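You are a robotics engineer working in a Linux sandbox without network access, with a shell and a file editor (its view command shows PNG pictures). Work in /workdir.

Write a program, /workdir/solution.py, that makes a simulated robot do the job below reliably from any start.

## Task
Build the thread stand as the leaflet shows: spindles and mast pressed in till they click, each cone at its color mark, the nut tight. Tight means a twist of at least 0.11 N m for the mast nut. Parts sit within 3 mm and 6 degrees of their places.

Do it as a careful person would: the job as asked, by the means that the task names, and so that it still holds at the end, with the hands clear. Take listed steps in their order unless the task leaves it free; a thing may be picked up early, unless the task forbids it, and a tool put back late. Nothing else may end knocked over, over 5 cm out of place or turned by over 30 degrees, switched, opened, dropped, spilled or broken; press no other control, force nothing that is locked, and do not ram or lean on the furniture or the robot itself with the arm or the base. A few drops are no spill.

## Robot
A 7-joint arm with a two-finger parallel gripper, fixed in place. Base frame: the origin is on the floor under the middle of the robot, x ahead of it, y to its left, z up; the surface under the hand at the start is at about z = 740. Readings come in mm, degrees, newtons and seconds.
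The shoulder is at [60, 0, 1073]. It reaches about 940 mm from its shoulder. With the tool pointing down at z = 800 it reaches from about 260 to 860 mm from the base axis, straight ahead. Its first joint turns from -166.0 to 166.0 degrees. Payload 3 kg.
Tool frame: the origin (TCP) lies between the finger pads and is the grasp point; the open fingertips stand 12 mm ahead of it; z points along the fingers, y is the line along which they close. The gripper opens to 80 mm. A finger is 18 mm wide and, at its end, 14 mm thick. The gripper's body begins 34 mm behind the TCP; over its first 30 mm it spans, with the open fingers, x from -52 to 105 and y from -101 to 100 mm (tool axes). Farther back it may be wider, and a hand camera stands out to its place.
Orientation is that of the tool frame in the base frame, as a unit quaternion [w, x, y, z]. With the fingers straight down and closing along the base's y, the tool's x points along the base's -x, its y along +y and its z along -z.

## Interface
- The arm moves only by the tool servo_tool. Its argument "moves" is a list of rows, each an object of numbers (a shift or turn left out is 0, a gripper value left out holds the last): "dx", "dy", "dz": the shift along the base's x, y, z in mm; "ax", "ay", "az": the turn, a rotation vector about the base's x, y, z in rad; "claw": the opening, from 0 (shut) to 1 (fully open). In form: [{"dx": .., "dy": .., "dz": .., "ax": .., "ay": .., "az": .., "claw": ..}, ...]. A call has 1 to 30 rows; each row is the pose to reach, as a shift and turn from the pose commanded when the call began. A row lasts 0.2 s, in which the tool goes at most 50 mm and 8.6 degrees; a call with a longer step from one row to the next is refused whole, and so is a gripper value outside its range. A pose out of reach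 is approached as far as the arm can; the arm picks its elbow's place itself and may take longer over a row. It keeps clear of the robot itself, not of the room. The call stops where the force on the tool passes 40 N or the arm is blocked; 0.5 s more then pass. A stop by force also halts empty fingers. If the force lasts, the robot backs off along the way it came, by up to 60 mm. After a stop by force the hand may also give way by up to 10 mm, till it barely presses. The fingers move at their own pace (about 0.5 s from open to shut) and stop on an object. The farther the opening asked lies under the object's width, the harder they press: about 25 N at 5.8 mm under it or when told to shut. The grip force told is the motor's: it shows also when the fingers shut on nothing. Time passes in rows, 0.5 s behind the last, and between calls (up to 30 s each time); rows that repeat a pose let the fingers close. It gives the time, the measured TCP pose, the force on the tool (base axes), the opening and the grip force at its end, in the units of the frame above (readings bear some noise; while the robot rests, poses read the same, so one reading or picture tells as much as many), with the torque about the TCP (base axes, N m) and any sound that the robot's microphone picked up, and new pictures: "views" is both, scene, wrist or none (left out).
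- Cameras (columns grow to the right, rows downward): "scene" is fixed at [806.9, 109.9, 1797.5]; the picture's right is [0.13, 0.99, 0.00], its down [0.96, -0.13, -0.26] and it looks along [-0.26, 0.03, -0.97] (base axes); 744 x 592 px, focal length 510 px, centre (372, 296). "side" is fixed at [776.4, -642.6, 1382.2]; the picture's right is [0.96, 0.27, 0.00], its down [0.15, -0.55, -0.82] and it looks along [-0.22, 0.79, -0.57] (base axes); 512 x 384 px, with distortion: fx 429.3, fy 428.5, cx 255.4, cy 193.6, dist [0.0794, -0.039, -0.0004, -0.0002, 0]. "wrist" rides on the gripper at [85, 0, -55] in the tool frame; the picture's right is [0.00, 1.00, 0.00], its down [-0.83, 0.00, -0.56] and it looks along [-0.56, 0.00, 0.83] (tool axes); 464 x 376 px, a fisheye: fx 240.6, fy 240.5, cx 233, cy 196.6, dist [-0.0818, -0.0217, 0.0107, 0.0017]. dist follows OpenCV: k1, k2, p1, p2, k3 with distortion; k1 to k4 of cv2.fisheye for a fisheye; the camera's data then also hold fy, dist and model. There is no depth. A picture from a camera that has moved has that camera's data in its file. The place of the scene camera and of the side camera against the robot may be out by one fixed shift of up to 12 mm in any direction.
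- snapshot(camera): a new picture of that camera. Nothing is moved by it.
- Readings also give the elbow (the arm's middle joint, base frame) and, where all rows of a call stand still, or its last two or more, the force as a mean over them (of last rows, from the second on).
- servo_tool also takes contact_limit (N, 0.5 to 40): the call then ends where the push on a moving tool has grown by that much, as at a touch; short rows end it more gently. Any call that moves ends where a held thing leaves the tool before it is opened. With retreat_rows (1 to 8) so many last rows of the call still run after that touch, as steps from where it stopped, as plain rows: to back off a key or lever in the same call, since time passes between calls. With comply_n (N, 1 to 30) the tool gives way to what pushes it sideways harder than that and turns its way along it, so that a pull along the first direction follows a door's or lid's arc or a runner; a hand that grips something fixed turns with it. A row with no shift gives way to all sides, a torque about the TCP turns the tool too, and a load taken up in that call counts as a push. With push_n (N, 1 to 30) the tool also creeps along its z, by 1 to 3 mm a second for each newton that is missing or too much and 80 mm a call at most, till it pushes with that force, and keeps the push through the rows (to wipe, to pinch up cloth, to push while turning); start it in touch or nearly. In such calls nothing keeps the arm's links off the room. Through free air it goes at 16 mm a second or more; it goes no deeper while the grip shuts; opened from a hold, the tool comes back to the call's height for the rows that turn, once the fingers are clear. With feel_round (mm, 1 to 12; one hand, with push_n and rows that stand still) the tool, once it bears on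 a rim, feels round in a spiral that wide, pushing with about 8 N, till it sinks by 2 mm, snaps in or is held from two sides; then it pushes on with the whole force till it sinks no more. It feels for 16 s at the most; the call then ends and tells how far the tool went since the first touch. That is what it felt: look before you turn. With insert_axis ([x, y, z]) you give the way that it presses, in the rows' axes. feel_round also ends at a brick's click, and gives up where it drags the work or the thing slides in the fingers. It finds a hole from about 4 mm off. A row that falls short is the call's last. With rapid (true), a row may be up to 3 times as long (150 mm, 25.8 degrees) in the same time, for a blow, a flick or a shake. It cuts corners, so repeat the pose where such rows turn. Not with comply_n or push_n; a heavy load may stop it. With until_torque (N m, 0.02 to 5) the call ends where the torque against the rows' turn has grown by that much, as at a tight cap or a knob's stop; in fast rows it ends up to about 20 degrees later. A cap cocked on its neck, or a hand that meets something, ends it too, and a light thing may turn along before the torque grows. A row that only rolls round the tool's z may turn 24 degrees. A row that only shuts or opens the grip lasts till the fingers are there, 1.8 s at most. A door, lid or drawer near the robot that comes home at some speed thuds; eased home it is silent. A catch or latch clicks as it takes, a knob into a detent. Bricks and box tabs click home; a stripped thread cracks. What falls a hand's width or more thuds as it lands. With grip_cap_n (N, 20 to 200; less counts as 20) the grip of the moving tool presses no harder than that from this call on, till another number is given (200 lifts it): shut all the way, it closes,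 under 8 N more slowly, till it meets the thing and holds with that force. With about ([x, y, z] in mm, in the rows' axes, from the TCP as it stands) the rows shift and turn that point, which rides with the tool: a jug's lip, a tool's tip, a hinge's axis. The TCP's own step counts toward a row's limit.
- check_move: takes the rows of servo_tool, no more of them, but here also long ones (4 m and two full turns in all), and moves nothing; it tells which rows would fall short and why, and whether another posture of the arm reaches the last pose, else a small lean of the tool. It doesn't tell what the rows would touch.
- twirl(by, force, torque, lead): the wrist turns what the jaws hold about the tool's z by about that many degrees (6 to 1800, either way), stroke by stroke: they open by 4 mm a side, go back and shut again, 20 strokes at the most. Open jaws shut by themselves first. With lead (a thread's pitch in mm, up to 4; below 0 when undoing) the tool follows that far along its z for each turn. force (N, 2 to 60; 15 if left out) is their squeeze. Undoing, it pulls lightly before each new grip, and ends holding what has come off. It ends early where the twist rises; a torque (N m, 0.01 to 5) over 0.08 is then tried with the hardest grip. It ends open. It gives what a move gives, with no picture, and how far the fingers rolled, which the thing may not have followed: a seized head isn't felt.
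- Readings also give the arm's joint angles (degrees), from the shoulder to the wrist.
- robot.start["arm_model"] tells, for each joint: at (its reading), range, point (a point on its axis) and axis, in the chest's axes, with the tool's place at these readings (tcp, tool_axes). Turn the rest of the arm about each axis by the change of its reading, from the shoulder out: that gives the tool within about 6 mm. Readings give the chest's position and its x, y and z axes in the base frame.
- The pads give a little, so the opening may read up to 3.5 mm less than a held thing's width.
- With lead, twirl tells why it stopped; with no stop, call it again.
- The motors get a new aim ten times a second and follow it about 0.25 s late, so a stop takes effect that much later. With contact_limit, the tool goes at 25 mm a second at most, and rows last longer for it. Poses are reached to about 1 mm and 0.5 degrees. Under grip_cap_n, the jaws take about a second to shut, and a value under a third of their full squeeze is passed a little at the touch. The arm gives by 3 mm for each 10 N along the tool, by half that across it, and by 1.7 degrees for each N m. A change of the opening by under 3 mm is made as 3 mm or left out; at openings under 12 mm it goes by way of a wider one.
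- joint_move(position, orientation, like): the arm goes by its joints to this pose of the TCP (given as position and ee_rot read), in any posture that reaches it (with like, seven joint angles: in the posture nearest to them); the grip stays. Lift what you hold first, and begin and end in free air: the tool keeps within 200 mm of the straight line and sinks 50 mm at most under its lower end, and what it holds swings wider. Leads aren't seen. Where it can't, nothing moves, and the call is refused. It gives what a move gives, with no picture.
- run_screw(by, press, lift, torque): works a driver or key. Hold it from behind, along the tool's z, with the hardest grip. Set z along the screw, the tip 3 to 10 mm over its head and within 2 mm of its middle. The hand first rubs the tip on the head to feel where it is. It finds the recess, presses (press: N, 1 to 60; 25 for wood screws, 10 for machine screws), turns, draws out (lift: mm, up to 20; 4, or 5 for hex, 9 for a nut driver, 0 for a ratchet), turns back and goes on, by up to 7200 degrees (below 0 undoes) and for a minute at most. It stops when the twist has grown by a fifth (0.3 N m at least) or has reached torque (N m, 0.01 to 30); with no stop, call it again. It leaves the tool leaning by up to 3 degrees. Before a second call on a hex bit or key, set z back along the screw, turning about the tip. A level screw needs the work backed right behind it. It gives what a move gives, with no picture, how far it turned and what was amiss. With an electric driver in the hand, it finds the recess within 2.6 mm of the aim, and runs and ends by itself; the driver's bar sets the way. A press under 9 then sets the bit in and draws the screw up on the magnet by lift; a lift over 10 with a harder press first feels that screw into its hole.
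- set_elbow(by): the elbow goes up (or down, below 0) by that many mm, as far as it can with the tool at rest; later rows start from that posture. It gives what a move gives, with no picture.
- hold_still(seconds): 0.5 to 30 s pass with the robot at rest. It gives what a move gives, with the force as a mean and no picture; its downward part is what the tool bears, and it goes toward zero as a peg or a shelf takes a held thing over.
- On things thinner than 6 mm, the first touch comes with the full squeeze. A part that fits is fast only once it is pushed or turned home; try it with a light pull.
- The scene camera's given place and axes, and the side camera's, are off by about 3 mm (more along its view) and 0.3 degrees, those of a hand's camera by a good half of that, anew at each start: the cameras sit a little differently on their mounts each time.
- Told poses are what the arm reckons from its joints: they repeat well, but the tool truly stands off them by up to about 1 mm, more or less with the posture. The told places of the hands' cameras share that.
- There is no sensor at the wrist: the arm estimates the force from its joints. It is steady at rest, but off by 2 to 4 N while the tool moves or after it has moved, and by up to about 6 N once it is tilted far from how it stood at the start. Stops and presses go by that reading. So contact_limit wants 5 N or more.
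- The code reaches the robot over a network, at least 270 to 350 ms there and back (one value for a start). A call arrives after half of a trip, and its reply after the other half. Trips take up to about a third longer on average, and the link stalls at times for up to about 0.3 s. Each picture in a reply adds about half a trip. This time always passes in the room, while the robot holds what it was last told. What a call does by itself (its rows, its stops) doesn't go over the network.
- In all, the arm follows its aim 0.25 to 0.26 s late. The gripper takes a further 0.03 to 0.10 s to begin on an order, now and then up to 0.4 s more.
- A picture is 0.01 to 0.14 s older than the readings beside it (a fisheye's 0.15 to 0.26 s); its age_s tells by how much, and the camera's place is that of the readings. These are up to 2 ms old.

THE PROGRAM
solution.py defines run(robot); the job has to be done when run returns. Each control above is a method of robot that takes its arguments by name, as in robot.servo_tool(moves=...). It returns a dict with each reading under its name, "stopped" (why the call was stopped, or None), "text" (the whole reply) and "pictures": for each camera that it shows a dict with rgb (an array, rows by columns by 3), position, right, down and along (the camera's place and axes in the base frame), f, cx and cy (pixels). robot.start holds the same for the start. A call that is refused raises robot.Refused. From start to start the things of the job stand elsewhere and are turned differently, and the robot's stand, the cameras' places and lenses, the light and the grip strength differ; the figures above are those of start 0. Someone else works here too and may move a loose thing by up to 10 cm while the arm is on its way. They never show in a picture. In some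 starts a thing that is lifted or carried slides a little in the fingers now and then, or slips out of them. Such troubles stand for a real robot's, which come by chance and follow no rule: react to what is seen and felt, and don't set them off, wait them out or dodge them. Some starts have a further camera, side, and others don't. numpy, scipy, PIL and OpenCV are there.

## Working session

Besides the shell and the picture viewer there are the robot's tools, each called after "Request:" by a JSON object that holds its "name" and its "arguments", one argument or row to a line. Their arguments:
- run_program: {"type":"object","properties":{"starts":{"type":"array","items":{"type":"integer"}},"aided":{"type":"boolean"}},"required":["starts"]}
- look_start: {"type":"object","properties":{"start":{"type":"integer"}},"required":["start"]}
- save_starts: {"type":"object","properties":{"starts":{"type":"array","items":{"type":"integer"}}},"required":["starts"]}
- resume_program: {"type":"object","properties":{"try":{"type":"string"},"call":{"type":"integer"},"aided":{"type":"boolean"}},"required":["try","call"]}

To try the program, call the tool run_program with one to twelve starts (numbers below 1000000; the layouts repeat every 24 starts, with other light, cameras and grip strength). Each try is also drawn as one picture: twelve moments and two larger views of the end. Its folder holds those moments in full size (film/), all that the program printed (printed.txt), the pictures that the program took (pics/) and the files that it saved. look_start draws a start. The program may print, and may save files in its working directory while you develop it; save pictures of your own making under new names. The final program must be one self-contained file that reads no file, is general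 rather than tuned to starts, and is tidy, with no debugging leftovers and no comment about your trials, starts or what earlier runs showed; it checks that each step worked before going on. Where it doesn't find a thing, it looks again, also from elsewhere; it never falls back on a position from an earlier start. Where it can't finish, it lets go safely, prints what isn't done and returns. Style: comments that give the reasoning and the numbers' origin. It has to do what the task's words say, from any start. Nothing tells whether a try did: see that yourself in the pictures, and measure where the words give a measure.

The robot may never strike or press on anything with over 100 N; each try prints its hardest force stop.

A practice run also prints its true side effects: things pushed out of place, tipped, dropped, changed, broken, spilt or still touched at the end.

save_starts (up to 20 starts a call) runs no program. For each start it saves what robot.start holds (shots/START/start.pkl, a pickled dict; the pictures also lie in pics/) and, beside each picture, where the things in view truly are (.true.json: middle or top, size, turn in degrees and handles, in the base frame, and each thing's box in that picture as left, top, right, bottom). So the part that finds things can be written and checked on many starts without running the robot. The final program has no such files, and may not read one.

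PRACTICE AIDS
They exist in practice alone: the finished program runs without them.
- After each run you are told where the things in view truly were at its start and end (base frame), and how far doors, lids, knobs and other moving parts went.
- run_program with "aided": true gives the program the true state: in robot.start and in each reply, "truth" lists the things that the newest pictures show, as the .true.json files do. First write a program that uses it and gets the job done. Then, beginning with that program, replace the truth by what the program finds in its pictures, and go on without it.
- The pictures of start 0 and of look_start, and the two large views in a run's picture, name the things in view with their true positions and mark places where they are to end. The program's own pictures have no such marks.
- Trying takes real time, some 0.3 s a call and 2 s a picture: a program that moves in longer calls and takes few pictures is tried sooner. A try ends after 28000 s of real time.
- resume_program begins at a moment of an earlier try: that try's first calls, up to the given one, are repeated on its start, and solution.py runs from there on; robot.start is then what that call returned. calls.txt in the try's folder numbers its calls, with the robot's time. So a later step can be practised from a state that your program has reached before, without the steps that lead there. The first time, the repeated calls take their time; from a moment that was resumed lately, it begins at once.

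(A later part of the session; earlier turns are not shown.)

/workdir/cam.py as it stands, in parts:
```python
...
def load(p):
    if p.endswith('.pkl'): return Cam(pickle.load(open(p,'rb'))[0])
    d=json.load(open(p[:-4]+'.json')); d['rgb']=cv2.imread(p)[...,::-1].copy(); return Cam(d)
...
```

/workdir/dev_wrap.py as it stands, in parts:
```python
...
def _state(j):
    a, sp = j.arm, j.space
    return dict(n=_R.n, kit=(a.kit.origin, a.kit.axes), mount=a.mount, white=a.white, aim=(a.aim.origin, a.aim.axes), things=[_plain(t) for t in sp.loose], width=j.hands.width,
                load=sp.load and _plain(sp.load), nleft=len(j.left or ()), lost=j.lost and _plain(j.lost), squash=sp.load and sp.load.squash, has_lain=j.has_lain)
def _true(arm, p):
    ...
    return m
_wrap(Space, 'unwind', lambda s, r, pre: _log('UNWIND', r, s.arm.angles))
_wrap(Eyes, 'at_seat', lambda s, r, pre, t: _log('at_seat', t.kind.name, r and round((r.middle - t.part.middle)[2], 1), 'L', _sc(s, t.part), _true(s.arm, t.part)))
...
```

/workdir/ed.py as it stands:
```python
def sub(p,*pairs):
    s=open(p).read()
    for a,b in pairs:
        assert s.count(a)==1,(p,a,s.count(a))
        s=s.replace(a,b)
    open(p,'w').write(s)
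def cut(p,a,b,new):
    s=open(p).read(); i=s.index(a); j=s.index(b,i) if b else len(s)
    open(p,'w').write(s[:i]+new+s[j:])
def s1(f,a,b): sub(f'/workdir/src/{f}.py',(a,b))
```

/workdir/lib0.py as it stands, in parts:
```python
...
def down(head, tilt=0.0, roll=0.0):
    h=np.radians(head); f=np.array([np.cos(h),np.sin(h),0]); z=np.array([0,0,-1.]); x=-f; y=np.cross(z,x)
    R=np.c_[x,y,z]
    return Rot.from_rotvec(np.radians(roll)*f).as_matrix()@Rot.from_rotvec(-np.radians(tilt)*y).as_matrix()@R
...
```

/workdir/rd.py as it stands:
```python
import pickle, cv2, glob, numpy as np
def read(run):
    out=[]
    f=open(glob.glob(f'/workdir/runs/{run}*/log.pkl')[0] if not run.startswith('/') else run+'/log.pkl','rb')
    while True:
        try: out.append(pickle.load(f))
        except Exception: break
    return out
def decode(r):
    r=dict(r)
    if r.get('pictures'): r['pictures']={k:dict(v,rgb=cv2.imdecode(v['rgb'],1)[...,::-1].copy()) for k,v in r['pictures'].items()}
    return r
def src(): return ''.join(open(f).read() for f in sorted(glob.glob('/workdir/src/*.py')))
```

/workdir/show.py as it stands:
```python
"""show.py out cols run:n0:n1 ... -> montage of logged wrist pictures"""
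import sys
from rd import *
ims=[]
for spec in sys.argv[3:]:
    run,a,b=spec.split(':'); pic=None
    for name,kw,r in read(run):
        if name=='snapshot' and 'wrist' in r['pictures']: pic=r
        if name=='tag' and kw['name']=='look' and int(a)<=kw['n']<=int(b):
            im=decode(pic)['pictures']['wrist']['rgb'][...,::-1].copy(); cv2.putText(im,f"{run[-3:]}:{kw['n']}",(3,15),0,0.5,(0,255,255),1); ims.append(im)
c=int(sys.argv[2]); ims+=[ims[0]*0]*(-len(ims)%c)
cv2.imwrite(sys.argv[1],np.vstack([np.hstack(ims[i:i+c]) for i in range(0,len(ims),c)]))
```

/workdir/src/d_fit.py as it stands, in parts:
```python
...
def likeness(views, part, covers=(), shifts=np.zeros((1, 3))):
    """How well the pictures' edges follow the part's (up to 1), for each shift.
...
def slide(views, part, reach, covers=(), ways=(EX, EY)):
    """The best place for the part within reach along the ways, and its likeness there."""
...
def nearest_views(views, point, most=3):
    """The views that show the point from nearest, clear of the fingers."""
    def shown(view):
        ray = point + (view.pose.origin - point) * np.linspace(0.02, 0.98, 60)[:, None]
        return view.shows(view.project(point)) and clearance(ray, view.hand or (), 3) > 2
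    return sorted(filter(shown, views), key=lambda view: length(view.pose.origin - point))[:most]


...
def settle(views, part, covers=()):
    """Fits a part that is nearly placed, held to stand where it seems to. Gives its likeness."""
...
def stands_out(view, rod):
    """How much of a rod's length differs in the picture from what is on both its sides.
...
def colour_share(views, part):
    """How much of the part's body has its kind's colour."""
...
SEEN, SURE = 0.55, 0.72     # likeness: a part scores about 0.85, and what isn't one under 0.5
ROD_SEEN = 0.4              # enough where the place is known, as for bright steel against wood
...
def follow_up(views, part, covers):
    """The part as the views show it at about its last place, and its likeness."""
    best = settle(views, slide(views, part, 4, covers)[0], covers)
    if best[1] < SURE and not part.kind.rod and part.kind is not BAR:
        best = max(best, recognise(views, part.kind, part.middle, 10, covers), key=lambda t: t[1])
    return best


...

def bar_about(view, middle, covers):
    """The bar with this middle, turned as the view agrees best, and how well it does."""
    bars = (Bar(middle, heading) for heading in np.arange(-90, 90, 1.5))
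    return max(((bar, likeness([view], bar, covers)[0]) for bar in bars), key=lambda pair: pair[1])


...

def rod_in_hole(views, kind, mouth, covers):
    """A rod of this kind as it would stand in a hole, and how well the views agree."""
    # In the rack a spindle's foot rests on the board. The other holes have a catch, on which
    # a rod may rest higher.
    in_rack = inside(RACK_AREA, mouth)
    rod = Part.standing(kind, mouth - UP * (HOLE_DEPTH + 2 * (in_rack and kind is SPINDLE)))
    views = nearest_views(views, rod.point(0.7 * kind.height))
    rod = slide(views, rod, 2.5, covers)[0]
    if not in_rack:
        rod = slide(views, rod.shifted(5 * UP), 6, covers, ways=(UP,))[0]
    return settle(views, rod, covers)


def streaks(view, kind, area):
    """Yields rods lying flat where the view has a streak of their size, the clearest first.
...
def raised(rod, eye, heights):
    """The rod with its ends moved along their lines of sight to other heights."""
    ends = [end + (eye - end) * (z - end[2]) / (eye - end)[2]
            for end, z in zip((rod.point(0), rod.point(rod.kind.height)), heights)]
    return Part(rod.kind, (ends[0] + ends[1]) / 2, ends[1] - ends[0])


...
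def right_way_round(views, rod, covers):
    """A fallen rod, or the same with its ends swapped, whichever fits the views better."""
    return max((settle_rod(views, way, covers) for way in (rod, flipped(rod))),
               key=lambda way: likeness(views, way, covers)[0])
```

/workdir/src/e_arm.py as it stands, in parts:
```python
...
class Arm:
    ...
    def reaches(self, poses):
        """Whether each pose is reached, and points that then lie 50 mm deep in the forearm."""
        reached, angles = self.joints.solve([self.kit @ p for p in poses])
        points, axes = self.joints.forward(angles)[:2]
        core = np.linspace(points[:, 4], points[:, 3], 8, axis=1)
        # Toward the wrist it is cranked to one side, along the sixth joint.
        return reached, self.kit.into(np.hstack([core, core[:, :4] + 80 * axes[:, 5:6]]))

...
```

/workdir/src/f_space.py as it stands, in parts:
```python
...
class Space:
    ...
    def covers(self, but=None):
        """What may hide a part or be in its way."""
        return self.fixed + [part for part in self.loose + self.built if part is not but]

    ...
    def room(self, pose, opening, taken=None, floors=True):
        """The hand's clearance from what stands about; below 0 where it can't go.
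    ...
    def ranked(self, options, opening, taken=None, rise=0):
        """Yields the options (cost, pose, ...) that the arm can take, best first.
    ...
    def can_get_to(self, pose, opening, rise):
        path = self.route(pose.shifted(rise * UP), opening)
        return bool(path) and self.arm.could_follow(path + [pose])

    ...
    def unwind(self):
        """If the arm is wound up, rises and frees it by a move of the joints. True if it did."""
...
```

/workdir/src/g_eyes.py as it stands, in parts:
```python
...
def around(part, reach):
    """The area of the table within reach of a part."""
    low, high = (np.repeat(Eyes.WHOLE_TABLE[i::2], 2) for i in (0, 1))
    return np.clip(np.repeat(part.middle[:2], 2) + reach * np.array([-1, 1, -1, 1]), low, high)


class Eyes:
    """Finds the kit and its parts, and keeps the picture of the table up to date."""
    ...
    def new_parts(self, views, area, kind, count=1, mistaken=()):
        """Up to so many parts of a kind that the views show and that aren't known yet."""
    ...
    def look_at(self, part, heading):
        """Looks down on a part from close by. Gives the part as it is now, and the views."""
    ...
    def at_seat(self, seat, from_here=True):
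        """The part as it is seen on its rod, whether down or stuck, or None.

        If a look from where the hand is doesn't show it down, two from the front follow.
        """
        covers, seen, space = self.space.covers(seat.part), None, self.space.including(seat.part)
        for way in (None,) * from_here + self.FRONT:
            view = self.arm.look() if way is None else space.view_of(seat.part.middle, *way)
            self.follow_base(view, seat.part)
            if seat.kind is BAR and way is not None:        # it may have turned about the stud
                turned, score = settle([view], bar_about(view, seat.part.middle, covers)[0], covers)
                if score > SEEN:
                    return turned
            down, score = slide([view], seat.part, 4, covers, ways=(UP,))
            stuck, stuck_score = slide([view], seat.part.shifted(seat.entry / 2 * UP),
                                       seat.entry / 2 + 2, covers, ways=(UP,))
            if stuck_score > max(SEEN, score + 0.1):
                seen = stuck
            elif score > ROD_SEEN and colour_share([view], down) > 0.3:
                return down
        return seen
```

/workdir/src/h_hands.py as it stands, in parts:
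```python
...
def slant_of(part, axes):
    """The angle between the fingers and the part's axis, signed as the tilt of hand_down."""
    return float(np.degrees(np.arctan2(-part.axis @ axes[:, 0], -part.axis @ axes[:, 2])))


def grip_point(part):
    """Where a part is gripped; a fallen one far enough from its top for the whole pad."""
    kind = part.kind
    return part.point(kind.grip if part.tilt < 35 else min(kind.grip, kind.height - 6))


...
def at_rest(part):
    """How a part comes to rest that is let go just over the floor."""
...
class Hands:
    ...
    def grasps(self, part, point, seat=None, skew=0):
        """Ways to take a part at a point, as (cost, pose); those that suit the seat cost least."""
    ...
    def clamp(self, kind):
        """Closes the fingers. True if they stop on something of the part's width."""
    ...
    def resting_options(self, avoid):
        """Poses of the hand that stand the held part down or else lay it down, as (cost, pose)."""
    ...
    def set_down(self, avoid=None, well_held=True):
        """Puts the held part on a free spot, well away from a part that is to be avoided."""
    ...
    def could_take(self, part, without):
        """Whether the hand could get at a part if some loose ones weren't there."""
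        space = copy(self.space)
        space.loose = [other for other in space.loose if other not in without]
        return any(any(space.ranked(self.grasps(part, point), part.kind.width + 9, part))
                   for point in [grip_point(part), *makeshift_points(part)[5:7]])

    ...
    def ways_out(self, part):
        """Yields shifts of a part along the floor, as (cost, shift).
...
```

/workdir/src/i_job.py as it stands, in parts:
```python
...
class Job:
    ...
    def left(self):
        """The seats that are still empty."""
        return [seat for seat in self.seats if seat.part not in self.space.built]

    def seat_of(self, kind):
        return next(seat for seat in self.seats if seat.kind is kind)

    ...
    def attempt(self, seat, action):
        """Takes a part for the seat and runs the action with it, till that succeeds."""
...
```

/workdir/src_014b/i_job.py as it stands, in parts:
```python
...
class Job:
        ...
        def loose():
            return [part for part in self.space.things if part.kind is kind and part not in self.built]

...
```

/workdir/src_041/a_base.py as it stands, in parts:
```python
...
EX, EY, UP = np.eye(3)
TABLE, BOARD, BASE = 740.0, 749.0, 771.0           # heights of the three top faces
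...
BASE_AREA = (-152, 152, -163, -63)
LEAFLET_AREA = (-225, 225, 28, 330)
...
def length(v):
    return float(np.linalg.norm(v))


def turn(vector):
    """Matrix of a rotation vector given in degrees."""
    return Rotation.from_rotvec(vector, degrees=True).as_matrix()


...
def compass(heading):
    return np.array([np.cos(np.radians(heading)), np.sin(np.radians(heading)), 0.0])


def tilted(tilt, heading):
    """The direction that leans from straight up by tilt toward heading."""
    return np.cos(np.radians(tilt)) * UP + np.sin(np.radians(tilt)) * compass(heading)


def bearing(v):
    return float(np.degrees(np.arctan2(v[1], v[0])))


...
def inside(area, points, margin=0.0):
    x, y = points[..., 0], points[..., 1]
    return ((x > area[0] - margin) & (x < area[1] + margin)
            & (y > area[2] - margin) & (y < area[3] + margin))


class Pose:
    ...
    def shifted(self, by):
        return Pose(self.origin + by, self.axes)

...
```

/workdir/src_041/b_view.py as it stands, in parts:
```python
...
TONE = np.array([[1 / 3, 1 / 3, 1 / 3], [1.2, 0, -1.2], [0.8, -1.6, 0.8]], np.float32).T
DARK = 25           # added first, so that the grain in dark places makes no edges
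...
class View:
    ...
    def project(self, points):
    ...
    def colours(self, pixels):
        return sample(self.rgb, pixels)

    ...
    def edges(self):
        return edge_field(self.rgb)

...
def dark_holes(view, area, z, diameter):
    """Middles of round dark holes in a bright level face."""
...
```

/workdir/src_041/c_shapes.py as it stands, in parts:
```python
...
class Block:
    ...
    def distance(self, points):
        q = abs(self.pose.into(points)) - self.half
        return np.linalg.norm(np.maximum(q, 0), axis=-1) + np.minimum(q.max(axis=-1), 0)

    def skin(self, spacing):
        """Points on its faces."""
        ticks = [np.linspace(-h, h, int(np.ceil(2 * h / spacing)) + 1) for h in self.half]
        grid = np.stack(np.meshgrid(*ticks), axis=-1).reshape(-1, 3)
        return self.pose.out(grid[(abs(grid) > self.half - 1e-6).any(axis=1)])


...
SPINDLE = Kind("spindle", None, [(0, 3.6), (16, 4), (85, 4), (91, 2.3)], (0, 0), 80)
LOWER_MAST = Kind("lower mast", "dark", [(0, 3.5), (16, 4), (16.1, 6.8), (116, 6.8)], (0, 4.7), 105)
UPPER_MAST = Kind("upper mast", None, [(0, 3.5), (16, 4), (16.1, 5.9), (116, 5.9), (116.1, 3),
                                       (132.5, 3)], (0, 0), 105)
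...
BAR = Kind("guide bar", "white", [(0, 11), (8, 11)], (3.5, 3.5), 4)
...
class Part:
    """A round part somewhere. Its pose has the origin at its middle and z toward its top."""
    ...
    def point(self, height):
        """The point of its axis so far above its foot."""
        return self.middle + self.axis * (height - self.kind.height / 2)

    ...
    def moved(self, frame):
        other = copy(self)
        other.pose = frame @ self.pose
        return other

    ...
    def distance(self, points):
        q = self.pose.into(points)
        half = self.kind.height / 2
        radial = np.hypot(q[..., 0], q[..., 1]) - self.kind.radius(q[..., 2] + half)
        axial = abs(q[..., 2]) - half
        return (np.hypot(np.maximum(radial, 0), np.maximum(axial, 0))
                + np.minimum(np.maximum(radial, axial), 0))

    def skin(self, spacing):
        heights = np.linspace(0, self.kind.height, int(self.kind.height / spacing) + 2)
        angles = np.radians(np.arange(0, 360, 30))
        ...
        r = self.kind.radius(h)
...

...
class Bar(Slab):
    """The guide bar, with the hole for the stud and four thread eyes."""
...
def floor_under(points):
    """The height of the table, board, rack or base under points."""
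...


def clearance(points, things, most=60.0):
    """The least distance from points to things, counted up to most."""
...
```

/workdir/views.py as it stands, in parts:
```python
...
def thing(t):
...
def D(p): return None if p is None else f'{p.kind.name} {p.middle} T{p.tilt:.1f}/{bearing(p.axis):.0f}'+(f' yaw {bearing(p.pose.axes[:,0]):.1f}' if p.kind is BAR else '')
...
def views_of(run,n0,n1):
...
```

```bash
cd /workdir; cat > /tmp/p.py <<'EOF'
from ed import *
s1('i_job','''        At the first try it is the easiest one. Later it is the one that was last set down or
        found again, as that may lie in the way, unless the others stand close round it.
''','''        It is the easiest one, which leaves more room for the rest. But one that has just
        fallen on or near the stand goes first, as it may lie in the way.
''')
s1('i_job','''        if not first:
            parts = [part for part in parts if part.distance(parts[-1].middle) < 100]
        self.space.unwind()
        part = min(parts, key=effort)
        self.has_lain |= part.tilt > 35
''','''        self.space.unwind()
        in_the_way = not first and inside(BASE_AREA, parts[-1].middle, 80)
        part = parts[-1] if in_the_way else min(parts, key=effort)
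        if part.tilt > 35:
            self.have_lain.add(part.kind)
''')
s1('i_job',"self.has_lain = False   # whether the part in work was picked up lying","self.have_lain = set()  # the kinds of which a part was picked up lying")
s1('i_job',"self.has_lain, space.snags = False, []","space.snags = []")
s1('i_job',"and self.has_lain and seat.kind is not LOWER_MAST):","and seat.kind in self.have_lain - {LOWER_MAST}):")
s1('h_hands','''        Best is one after which it can be taken; failing that, one toward more open ground.
''','''        Best is one after which it can be taken, even if it ends 5 mm off to a side; failing
        that, one toward more open ground.
''')
s1('h_hands','''                if self.could_take(moved, [part]):
''','''                if all(self.could_take(moved.shifted(5 * compass(side)), [part])
                       for side in (60, 240)):
''')
s1('h_hands','''        Where there is no room behind it, the fingertips can still draw it along by its top.
''','''        Where there is no room behind it, the fingertips can still draw it along by its top;
        a rod only lengthwise, as it would roll out from under them.
''')
s1('h_hands','''            in_lane = skin[''','''            drawn = not part.kind.rod or abs(way @ part.axis) > 0.95
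            in_lane = skin[''')
s1('h_hands',"tops.items() if length(shift) < 50 else ()","tops.items() if drawn else ()")
s1('h_hands','''            if all(without.room(pose, 0) > 0 for pose in way) and arm.reaches(way)[0].all():
''','''            if (all(without.room(pose, 0) > 0 for pose in way) and arm.reaches(way)[0].all()
                    and space.can_get_to(start, 0, 40)):
''')
EOF
python3 - < /tmp/p.py; sed -i 's/, has_lain=j.has_lain//' dev_wrap.py; sed -i "s/lambda s, r, pre: _log('UNWIND', r, s.arm.angles))/lambda s, r, pre: (r or s.arm.wound_up) and _log('UNWIND', r, s.arm.angles))/" dev_wrap.py
cat > /tmp/p.py <<'EOF'
from views import *
import time,glob
for run,a,b in (('041_start183',121,130),('041_start183',131,154),('041_start179',63,74),('041_start179',75,98),('041_start185',63,74),('041_start186',63,74),('041_start180',63,74)):
    job,views=views_of(run,a,b); t=time.time()
    job.space.loose=[p for p in job.space.loose if p.kind is not BAR]
    print(run,len(views),[D(p) for p in job.eyes.new_parts(views,around(job.lost,190) if len(views)<5 else Eyes.WHOLE_TABLE,BAR)],round(time.time()-t,1))
for run in sorted(glob.glob('runs/03[8]_*')+glob.glob('runs/041_*')):
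    job,views=views_of(run[5:],24,31); t=time.time()
    job.space.loose=[p for p in job.space.loose if p.kind.rod]
    v=min(views,key=lambda v:abs(v.pose.origin[0]))
    print(v.n,[D(p)[9:] for p in job.eyes.new_parts([v],(-200,200,-100,40),BAR)],round(time.time()-t,1))
EOF
OMP_NUM_THREADS=1 python3 - < /tmp/p.py
```

```text
Still running in the background as job /tmp/bash_jobs.1000/2c5fca5a8941 (pid 5193).
```

```bash
cat /tmp/bash_jobs.1000/2c5fca5a8941/stdout /tmp/bash_jobs.1000/2c5fca5a8941/stderr; ps aux | grep python | head -5
```

```text
agent     5222  0.0  0.0   4320  2644 ?        S    02:45   0:00 grep python
```

```bash
kill -- -$(cat /tmp/bash_jobs.1000/2c5fca5a8941/pid); cd /workdir; cp /tmp/p.py /tmp/bar.py; cat > /tmp/p.py <<'EOF'
from ed import *
cut('src/d_fit.py','def bar_about','def rod_in_hole','''def bar_about(view, hole):
    """The bar with its middle hole here, turned the way in which the view shows two long edges."""
    headings = np.arange(-90, 90, 1.0)
    # Rows of points 2 mm outside and inside each of its sides.
    rows = np.array([[[x, y, 0] for x in range(-120, 121, 8)] for y in (-13, -9, 13, 9)])
    points = np.array([hole + rows @ turn(heading * UP).T for heading in headings])
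    tone = np.log(view.colours(view.project(points)) + DARK) @ TONE
    steps = np.linalg.norm(tone[:, ::2] - tone[:, 1::2], axis=-1)
    return Bar(hole - BAR.height / 2 * UP, headings[np.tanh(steps / 0.15).sum((1, 2)).argmax()])


def find_bar(views, area, covers):
    """The bar, found by the hole in its middle, as a list of one or none."""
    # Its top is at these heights on the table, the board, its rests and the base.
    tried = [(bar_about(view, hole), view)
             for view, z in product(views, (TABLE + 8, BOARD + 8, BOARD + 20, BASE + 8))
             for hole in dark_holes(view, area, z, 6.5)
             if not inside(LEAFLET_AREA, hole) and clearance(hole[None], covers, 9) > 5]
    tried.sort(key=lambda pair: -slide([pair[1]], pair[0], 1.5, covers)[1])
    best = ([], SEEN)
    for bar, view in tried[:4]:
        bar, score = settle(nearest_views(views, bar.middle) or [view], bar, covers)
        if score > best[1]:
            best = ([bar], score)
    return best[0]


''')
s1('g_eyes','''                turned, score = settle([view], bar_about(view, seat.part.middle, covers)[0], covers)
''','''                turned, score = settle([view], bar_about(view, seat.part.point(BAR.height)), covers)
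''')
EOF
python3 - < /tmp/p.py; grep -n "def point" -A4 src/c_shapes.py; OMP_NUM_THREADS=1 timeout 500 python3 -u - < /tmp/bar.py
```

```text
100:    def point(self, height):
101-        """The point of its axis so far above its foot."""
102-        return self.middle + self.axis * (height - self.kind.height / 2)
103-
104-    def width_at(self, point):
041_start183 3 ['guide bar [-31.1 -38.9 753.3] T0.1/-169 yaw 5.2'] 2.4
041_start183 8 ['guide bar [-31.  -38.9 753.1] T0.1/-3 yaw 5.2'] 15.8
041_start179 3 ['guide bar [ -35.7 -124.1  775.1] T0.2/-45 yaw -38.5'] 2.6
041_start179 8 ['guide bar [ -35.7 -124.   774.7] T0.2/-41 yaw -38.4'] 19.6
041_start185 3 ['guide bar [ -45.5 -128.6  774.5] T0.1/-44 yaw -34.6'] 2.4
041_start186 3 ['guide bar [ -0.9 -10.9 765.1] T0.1/-11 yaw 0.3'] 2.9
041_start180 3 ['guide bar [-51.4 -27.  753.4] T0.1/-21 yaw 6.1'] 3.0
30 [' [  0.   -0.2 765.7] T0.1/-0 yaw 0.0'] 0.7
30 [' [  0.4  -0.2 764.9] T0.1/-1 yaw 0.1'] 0.8
30 [' [  0.2  -0.  765.3] T0.1/-2 yaw 0.0'] 0.8
30 [' [ -0.3   0.2 764.9] T0.1/-6 yaw 0.1'] 0.7
30 [' [  0.1   0.  765.1] T0.1/3 yaw 0.1'] 0.6
31 [' [ -0.2   0.3 765.1] T0.1/-4 yaw -0.1'] 0.7
30 [' [  0.3  -0.3 765.4] T0.0/-78 yaw 0.0'] 0.8
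30 [' [  0.1   0.1 765.2] T0.1/-5 yaw -0.0'] 0.7
30 [' [ -0.5   0.1 765.2] T0.0/-3 yaw 0.0'] 0.7
30 [' [ -0.   -0.2 765.4] T0.1/-10 yaw 0.1'] 0.8
30 [' [  0.1   0.2 765.3] T0.1/-4 yaw 0.0'] 0.7
31 [' [ -0.3   0.1 765.3] T0.1/-175 yaw -0.0'] 0.7
30 [' [  0.3  -0.1 765.2] T0.0/-9 yaw -0.0'] 0.7
30 [' [  0.3   0.3 765.3] T0.1/-5 yaw 0.0'] 0.7
30 [' [ -0.1   0.3 765.3] T0.1/-5 yaw 0.1'] 0.7
30 [' [ -0.1   0.3 765. ] T0.1/-7 yaw 0.1'] 0.7
30 [' [ -0.1   0.2 765.6] T0.0/-6 yaw -0.0'] 0.7
30 [' [ -0.1   0.1 765.1] T0.0/-17 yaw 0.1'] 0.7
30 [' [  0.    0.2 765.4] T0.0/161 yaw -0.0'] 0.7
30 [' [ -0.3   0.1 765.3] T0.2/-1 yaw 0.1'] 0.7
30 [' [  0.1   0.2 765.4] T0.1/-6 yaw 0.1'] 0.7
30 [' [ -0.3   0.1 765.3] T0.1/-5 yaw 0.1'] 0.7
30 [' [ -0.7   0.2 765.6] T0.0/-20 yaw -0.0'] 0.7
30 [' [ -0.1   0.1 765.3] T0.1/-4 yaw 0.1'] 0.8
```

```bash
cd /workdir; cat > /tmp/p.py <<'EOF'
from views import *
import time,glob,re
for run in sorted(glob.glob('runs/03[8]_*')+glob.glob('runs/041_*')):
    ns=[int(m) for m in re.findall(r'\[(\d+) t\d+\] at_seat guide bar',open(run+'/log.txt').read())]
    if len(ns)<2: continue
    job,views=views_of(run[5:],ns[-1],ns[-1]); seat=job.seat_of(BAR); v=views[-1]
    b=bar_about(v,seat.part.point(8)); t,s=settle([v],b,job.space.covers(seat.part))
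    print(run[-3:],round(bearing(b.pose.axes[:,0]),1),D(t)[9:],round(s,2))
job,views=views_of('041_start180',1287,1287); t=time.time()
o=job.hands.resting_options(None); print(len(o),time.time()-t)
for c,p in islice(job.space.ranked([(c+d/2,p.shifted(d*UP)) for c,p in o for d in (0,2.5,5,8)],40),4):
    r=at_rest(job.space.load.moved(p)); ld=job.space.load; job.space.load=None
    g=next(job.space.ranked(job.hands.grasps(r,grip_point(r),job.left[0]),46,r))
    job.space.load=ld; print(round(c,1),D(r),round(g[0],1),round(slant_of(r,g[1].axes)))
job,views=views_of('041_start183',77,77); t=time.time(); part=job.space.loose[-1]; print(D(part))
for c,s in job.hands.ways_out(part): print(round(c,1),s[:2],end='; ')
print(time.time()-t)
EOF
OMP_NUM_THREADS=1 timeout 550 python3 -u - < /tmp/p.py
```

```text
166 0.0  [  0.2 -80.4 975.5] T0.0/-72 yaw 0.4 0.81
168 0.0  [ -0.9 -81.8 975.4] T0.5/-179 yaw -0.5 0.77
169 0.0  [  0.4 -81.6 975.5] T0.1/-11 yaw -0.1 0.76
170 0.0  [  1.1 -81.1 975.3] T0.8/-1 yaw 0.7 0.75
171 0.0  [ -1.1 -80.6 975.4] T0.5/-179 yaw -0.3 0.76
172 3.0  [  0.3 -80.7 975.6] T0.2/-1 yaw 2.7 0.81
173 0.0  [  1.3 -81.2 975.3] T0.5/-1 yaw 0.4 0.81
174 0.0  [ -0.5 -80.4 975.3] T0.0/-153 yaw -0.2 0.81
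175 0.0  [ -0.8 -80.4 975.6] T0.3/-178 yaw -0.2 0.78
176 0.0  [  1.1 -80.2 975.3] T0.6/-1 yaw 0.9 0.77
182 0.0  [ -0.7 -81.5 975.2] T0.0/-73 yaw 0.2 0.79
184 0.0  [ -1.2 -80.9 975.6] T0.1/-174 yaw -0.2 0.78
186 0.0  [ -1.2 -80.5 975.3] T0.4/-177 yaw -0.2 0.78
600 0.3735320568084717
19.5 cone holder [ 110.  -240.   762.7] T97.7/-120 26.3 -65
20.0 cone holder [  50.  -240.   762.7] T97.7/-30 26.9 -70
19.7 cone holder [ 130.  -240.   762.7] T97.7/-120 26.3 -65
20.6 cone holder [ 110.  -240.   762.7] T97.7/-120 26.3 -65
guide bar [-46.6 -40.3 754.1] T0.1/-165 yaw 6.0
46.2 [19.9  2.1]; 45.8 [39.8  4.2]; 45.1 [69.6  7.4]; 5.5 [109.4  11.6]; 47.0 [-19.9  -2.1]; 47.4 [-39.8  -4.2]; 47.9 [-69.6  -7.4]; 48.3 [-109.4  -11.6]; 45.1 [-159.1  -16.8]; 46.6 [20.  0.]; 46.6 [40.  0.]; 46.6 [70.  0.]; 46.6 [110.   0.]; 46.6 [160.   0.]; 43.5 [14.1 14.1]; 42.0 [ 0. 20.]; 43.5 [-14.1  14.1]; 46.6 [-20.   0.]; 46.6 [-40.   0.]; 46.6 [-70.   0.]; 48.1 [-110.    0.]; 50.3 [-160.    0.]; 48.6 [-14.1 -14.1]; 0.8746423721313477
```

```bash
cd /workdir; python3 show.py v/a.png 3 041_start177:132:144 041_start177:345:356;  cat > /tmp/p.py <<'EOF'
from views import *
job0,earlier=views_of('041_start177',20,52)
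job,views=views_of('041_start177',132,144); print([v.n for v in views],D(job.lost))
job.space.loose=[p for p in job.space.loose if not(p.kind is SPINDLE and p.tilt>20)]
true=Part(SPINDLE,[-283.4,-50.5,753],compass(150)); covers=job.space.floors[2:]+job.space.covers()
area=around(job.lost,190)
for v in views:
    print(v.n,'true L',slide([v],true,3,covers)[1], v.project(true.middle))
    for rod in islice(streaks(v,SPINDLE,area),8):
        flat=raised(rod,v.pose.origin,[floor_under(rod.middle)+4]*2)
        print('   ',D(flat),round(slide([v],flat,2.5,covers)[1],2),round(likeness(nearest_views(earlier,flat.middle),flat,covers)[0],2))
r=right_way_round(nearest_views(views,true.middle),true,covers); near=nearest_views(views,r.middle)
print(D(r),likeness(near,r,covers),colour_share(near,r))
EOF
OMP_NUM_THREADS=1 timeout 550 python3 -u - < /tmp/p.py; grep -n "def colour_share" -A24 src/d_fit.py
```

```text
[137, 141, 144] spindle [-302.1  -89.2  821.3] T0.3/-33
137 true L 0.6408729886762322 [215.  113.7]
    spindle [-161.1    9.3  753. ] T90.0/42 0.0 -0.02
    spindle [-217.1   -1.7  771. ] T90.0/54 -0.04 -0.04
    spindle [-349.1  -23.4  753. ] T90.0/174 0.33 0.29
    spindle [-302.   -26.3  771. ] T90.0/168 0.38 0.35
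    spindle [-484.7 -115.5  744. ] T90.0/84 0.5 -0.01
    spindle [-484.7  -62.5  744. ] T90.0/96 0.55 -0.01
    spindle [-214.2  -23.4  753. ] T90.0/6 0.28 0.41
    spindle [-296.   -41.7  753. ] T90.0/138 0.43 0.02
141 true L 0.7425966359130138 [245.6 200.5]
    spindle [-279.8  -56.6  753. ] T90.0/156 0.46 0.09
    spindle [-296.2  -21.8  753. ] T90.0/174 0.26 0.32
    spindle [-359.7  -21.8  753. ] T90.0/174 0.31 0.33
    spindle [-294.1   13.   753. ] T90.0/66 0.08 0.01
    spindle [-244.9  -21.8  753. ] T90.0/174 0.29 0.36
    spindle [-353.6  -22.8  771. ] T90.0/174 0.47 0.38
    spindle [-300.3  -38.2  753. ] T90.0/150 0.63 0.17
    spindle [-485.1 -107.6  744. ] T90.0/84 0.47 -0.0
144 true L 0.6669752437291917 [192.1 176.8]
    spindle [-152.2 -114.   753. ] T90.0/90 0.5 0.51
    spindle [-342.8  -21.8  753. ] T90.0/174 0.27 0.28
    spindle [-205.5  -23.9  753. ] T90.0/6 0.41 0.35
    spindle [-486.7 -180.3  744. ] T90.0/84 0.49 0.03
    spindle [-291.6  -21.8  753. ] T90.0/174 0.26 0.31
    spindle [-224.    23.3  753. ] T90.0/84 0.0 0.0
    spindle [-488.9 -233.8  744. ] T90.0/96 0.76 0.01
    spindle [-262.9  -62.8  753. ] T90.0/150 0.44 0.06
spindle [-284.5  -52.5  753. ] T90.0/-30 [0.7] 0.8852298657099406
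196:def colour_share(views, part):
197-    """How much of the part's body has its kind's colour."""
198-    kind = part.kind
199-    if kind.rod:
200-        return float(np.mean([stands_out(view, part) for view in views]))
201-    points = np.array([part.point(h) + part.pose.axes @ compass(a) * 0.7 * kind.radius(h)
202-                       for h in kind.height * np.array([0.25, 0.5, 0.7])
203-                       for a in range(0, 360, 45)])
204-    return max(float(view.has_colour(kind.colour, points).mean()) for view in views)
205-
206-
207-SEEN, SURE = 0.55, 0.72     # likeness: a part scores about 0.85, and what isn't one under 0.5
208-ROD_SEEN = 0.4              # enough where the place is known, as for bright steel against wood
209-
210-
211-def recognise(views, kind, place, reach, covers, tiers=POSES):
212-    """The part of this kind that best explains the pictures round a place, and its likeness."""
213-    views = nearest_views(views, place)
214-    best = (None, 0.0)
215-    for poses in tiers if views else ():
216-        tried = [slide(views, pose, reach, covers) for pose in poses(kind, place)]
217-        for part, score in sorted(tried, key=lambda pair: -pair[1])[:3]:
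218-            if score > max(0.2, best[1] - 0.3):
219-                part, score = settle(views, part, covers)
220-                if score > best[1] and colour_share(views, part) > 0.5:
```

View /workdir/v/a.png

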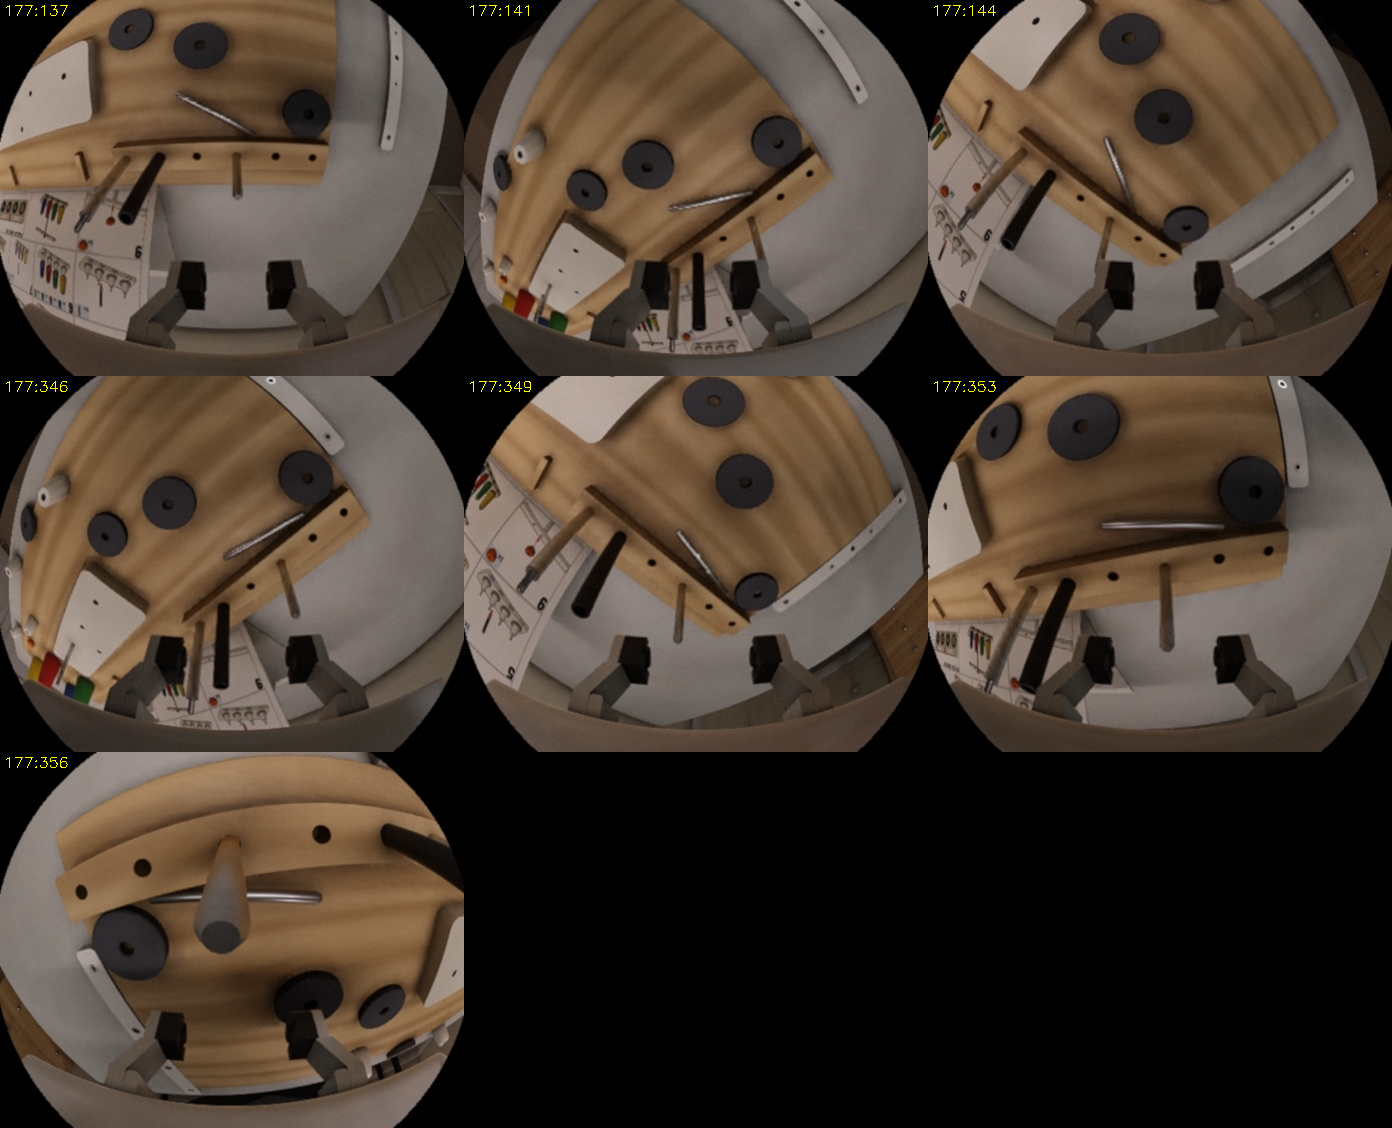

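```bash
cd /workdir; cat > /tmp/p.py <<'EOF'
from ed import *
s1('i_job','''        """Lays the bar down. It is pictured there, so that its edges won't pass for a rod."""
        self.hands.set_down()
        bar = self.space.loose[-1]
        self.eyes.earlier += self.eyes.look_at(bar, bearing(bar.middle * EX))[1]
''','''        self.hands.set_down()
''')
s1('i_job','''        # bar is picked up early and waits on the table.
        self.attempt(self.seat_of(BAR), self.park)
''','''        # bar is picked up early and waits on the table. Failing that, it is pushed out later.
        with suppress(Hopeless):
            self.attempt(self.seat_of(BAR), self.park)
''')
s1('d_fit','''    What the earlier views show at the same place belongs to the furniture.
    """
    def merit(rod):
        before = likeness(nearest_views(earlier, rod.middle), rod, covers)[0]
''','''    What the earlier views show at the same place belongs to the furniture. The bar has been
    moved since then, and its sides look as much like a rod.
    """
    def known(rod):
        spine = np.linspace(rod.point(0), rod.point(kind.height), 7)
        if any(np.median(thing.distance(spine)) < 12 for thing in covers if isinstance(thing, Bar)):
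            return ROD_SEEN
        return likeness(nearest_views(earlier, rod.middle), rod, covers)[0]

    def merit(rod):
''')
s1('d_fit',"max(0.0, before - 0.15)","max(0.0, known(rod) - 0.15)")
s1('d_fit','''            before = likeness(nearest_views(earlier, flat.middle), flat, covers)[0]
            tried.append((slide([view], flat, 2.5, covers)[1] - before, flat, eye))''','''            tried.append((slide([view], flat, 2.5, covers)[1] - known(flat), flat, eye))''')
s1('d_fit',"islice(streaks(view, kind, area), 8)","islice(streaks(view, kind, area), 12)")
s1('h_hands','''        if not self.clamp(part.kind):
            closed_at = arm.opening
''','''        gripped, closed_at = self.clamp(part.kind), arm.opening
        # A wall may keep a part askew between the fingers till it is lifted.
        if not (gripped or self.makeshift and self.width < closed_at < opening - 8):
''')
EOF
python3 - < /tmp/p.py; cat > /tmp/p.py <<'EOF'
from views import *
import time
for run,a,b in (('041_start177',132,144),('041_start187',775,792),('041_start178',1048,1063)):
    job0,earlier=views_of(run,20,52)
    job,views=views_of(run,a,b); job.eyes.earlier=earlier; kind=job.lost.kind; t=time.time()
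    job.space.loose=[p for p in job.space.loose if not(p.kind is kind and p.tilt>20)]
    print(run,[D(p) for p in job.eyes.new_parts(views,around(job.lost,190),kind)],time.time()-t)
    covers=job.space.floors[2:]+job.space.covers()
    if '178' in run:
      for v in views[:3]:
        for rod in islice(streaks(v,kind,around(job.lost,190)),4):
            flat=raised(rod,v.pose.origin,[floor_under(rod.middle)+6]*2)
            print('   ',v.n,D(flat),round(slide([v],flat,2.5,covers)[1],2),round(likeness(nearest_views(earlier,flat.middle),flat,covers)[0],2))
job,views=views_of('041_start187',793,798); covers=job.space.covers()
p=Part(UPPER_MAST,[30.1,-37,751.6],tilted(82.3,-156)); covers=[c for c in covers if getattr(c,'kind',0) is not UPPER_MAST]
s,sc=follow_up(views,p,covers); print(D(s),sc,colour_share(views,s),[likeness([v],s,covers) for v in views],[stands_out(v,s) for v in views])
EOF
OMP_NUM_THREADS=1 timeout 550 python3 -u - < /tmp/p.py; python3 show.py v/a.png 3 041_start187:793:798 041_start187:886:905 041_start187:767:767; grep -n "def stands_out" -A16 src/d_fit.py; grep -n "LEAFLET_AREA =" src/*.py;  awk -F'[[ ]' '$2>=886 && $2<906' runs/041_start187/log.txt | cut -c1-170
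```

```text
041_start177 ['spindle [-284.6  -52.5  753. ] T90.0/-30'] 7.724654912948608
041_start187 [] 20.620600700378418
041_start178 [] 18.885648012161255
    1051 upper mast [ 12.2 -21.6 755. ] T90.0/78 0.37 -0.23
    1051 upper mast [-78.8 -67.4 777. ] T90.0/6 0.24 0.14
    1051 upper mast [ 83.5 -56.2 755. ] T90.0/6 0.19 0.19
    1051 upper mast [ -48.8 -174.3  755. ] T90.0/12 0.25 0.13
    1054 upper mast [ 16.  -18.2 755. ] T90.0/72 0.44 -0.16
    1054 upper mast [ 10.7 -72.1 777. ] T90.0/36 0.2 0.07
    1054 upper mast [ -91.7 -178.8  755. ] T90.0/0 0.19 0.3
    1054 upper mast [ 18.1 -50.8 755. ] T90.0/48 0.02 -0.0
    1057 upper mast [  8.4 -34.5 755. ] T90.0/84 0.28 -0.04
    1057 upper mast [-103.4 -180.8  755. ] T90.0/0 0.34 0.31
    1057 upper mast [-154.3 -164.6  755. ] T90.0/174 0.28 0.21
    1057 upper mast [-20.1 -60.9 755. ] T90.0/144 0.18 0.04
upper mast [ 31.1 -36.4 752.9] T83.9/-156 0.3095490666172611 0.9123322665691376 [array([0.2]), array([0.4])] [0.8411424160003662, 0.9835221171379089]
181:def stands_out(view, rod):
182-    """How much of a rod's length differs in the picture from what is on both its sides.
183-
184-    Steel mirrors what is round it, so it has no colour of its own.
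185-    """
186-    across = unit(np.cross(rod.axis, view.pose.origin - rod.middle))
187-    radius = rod.kind.width / 2
188-    offsets = np.r_[-radius - 3, radius + 3, radius * np.array([-0.5, 0, 0.5])]
189-    points = np.linspace(rod.point(5), rod.point(rod.kind.height - 5), 30)
190-    pixels = view.project(points + offsets[:, None, None] * across)
191-    tone = np.log(view.colours(pixels) + DARK) @ TONE
192-    ridge = np.maximum(((tone[2:] - tone[0]) * (tone[2:] - tone[1])).sum(axis=2).max(axis=0), 0)
193-    return float(np.mean(ridge / (ridge + 0.08 ** 2)))
194-
195-
196-def colour_share(views, part):
197-    """How much of the part's body has its kind's colour."""
src/a_base.py:30:LEAFLET_AREA = (-225, 225, 28, 330)
[892 t1639] look_at upper mast [ 29.  -37.7 754.9] T90.0/20 L 0.54 was [ 0.   0.4 -0. ] 
[896 t1654] look_again upper mast [ 29.  -37.5 754.9] T90.0/20 L 0.39 was [-0.  -0.2  0. ] 
[899 t1662]     servo_tool {'contact_limit': 7} z 767.5 F [ 0.5 -1.   3.8] op 52.8 []
[900 t1664]     servo_tool {'contact_limit': 5} z 765.5 F [0.2 0.5 3. ] op 52.8 ['stopped in row 6: touch']
[905 t1671] take FAILED Lost the fingers closed to 0 mm upper mast [ 29.  -37.3 754.9] T90.0/20
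[905 t1671] upper mast: the fingers closed to 0 mm
```

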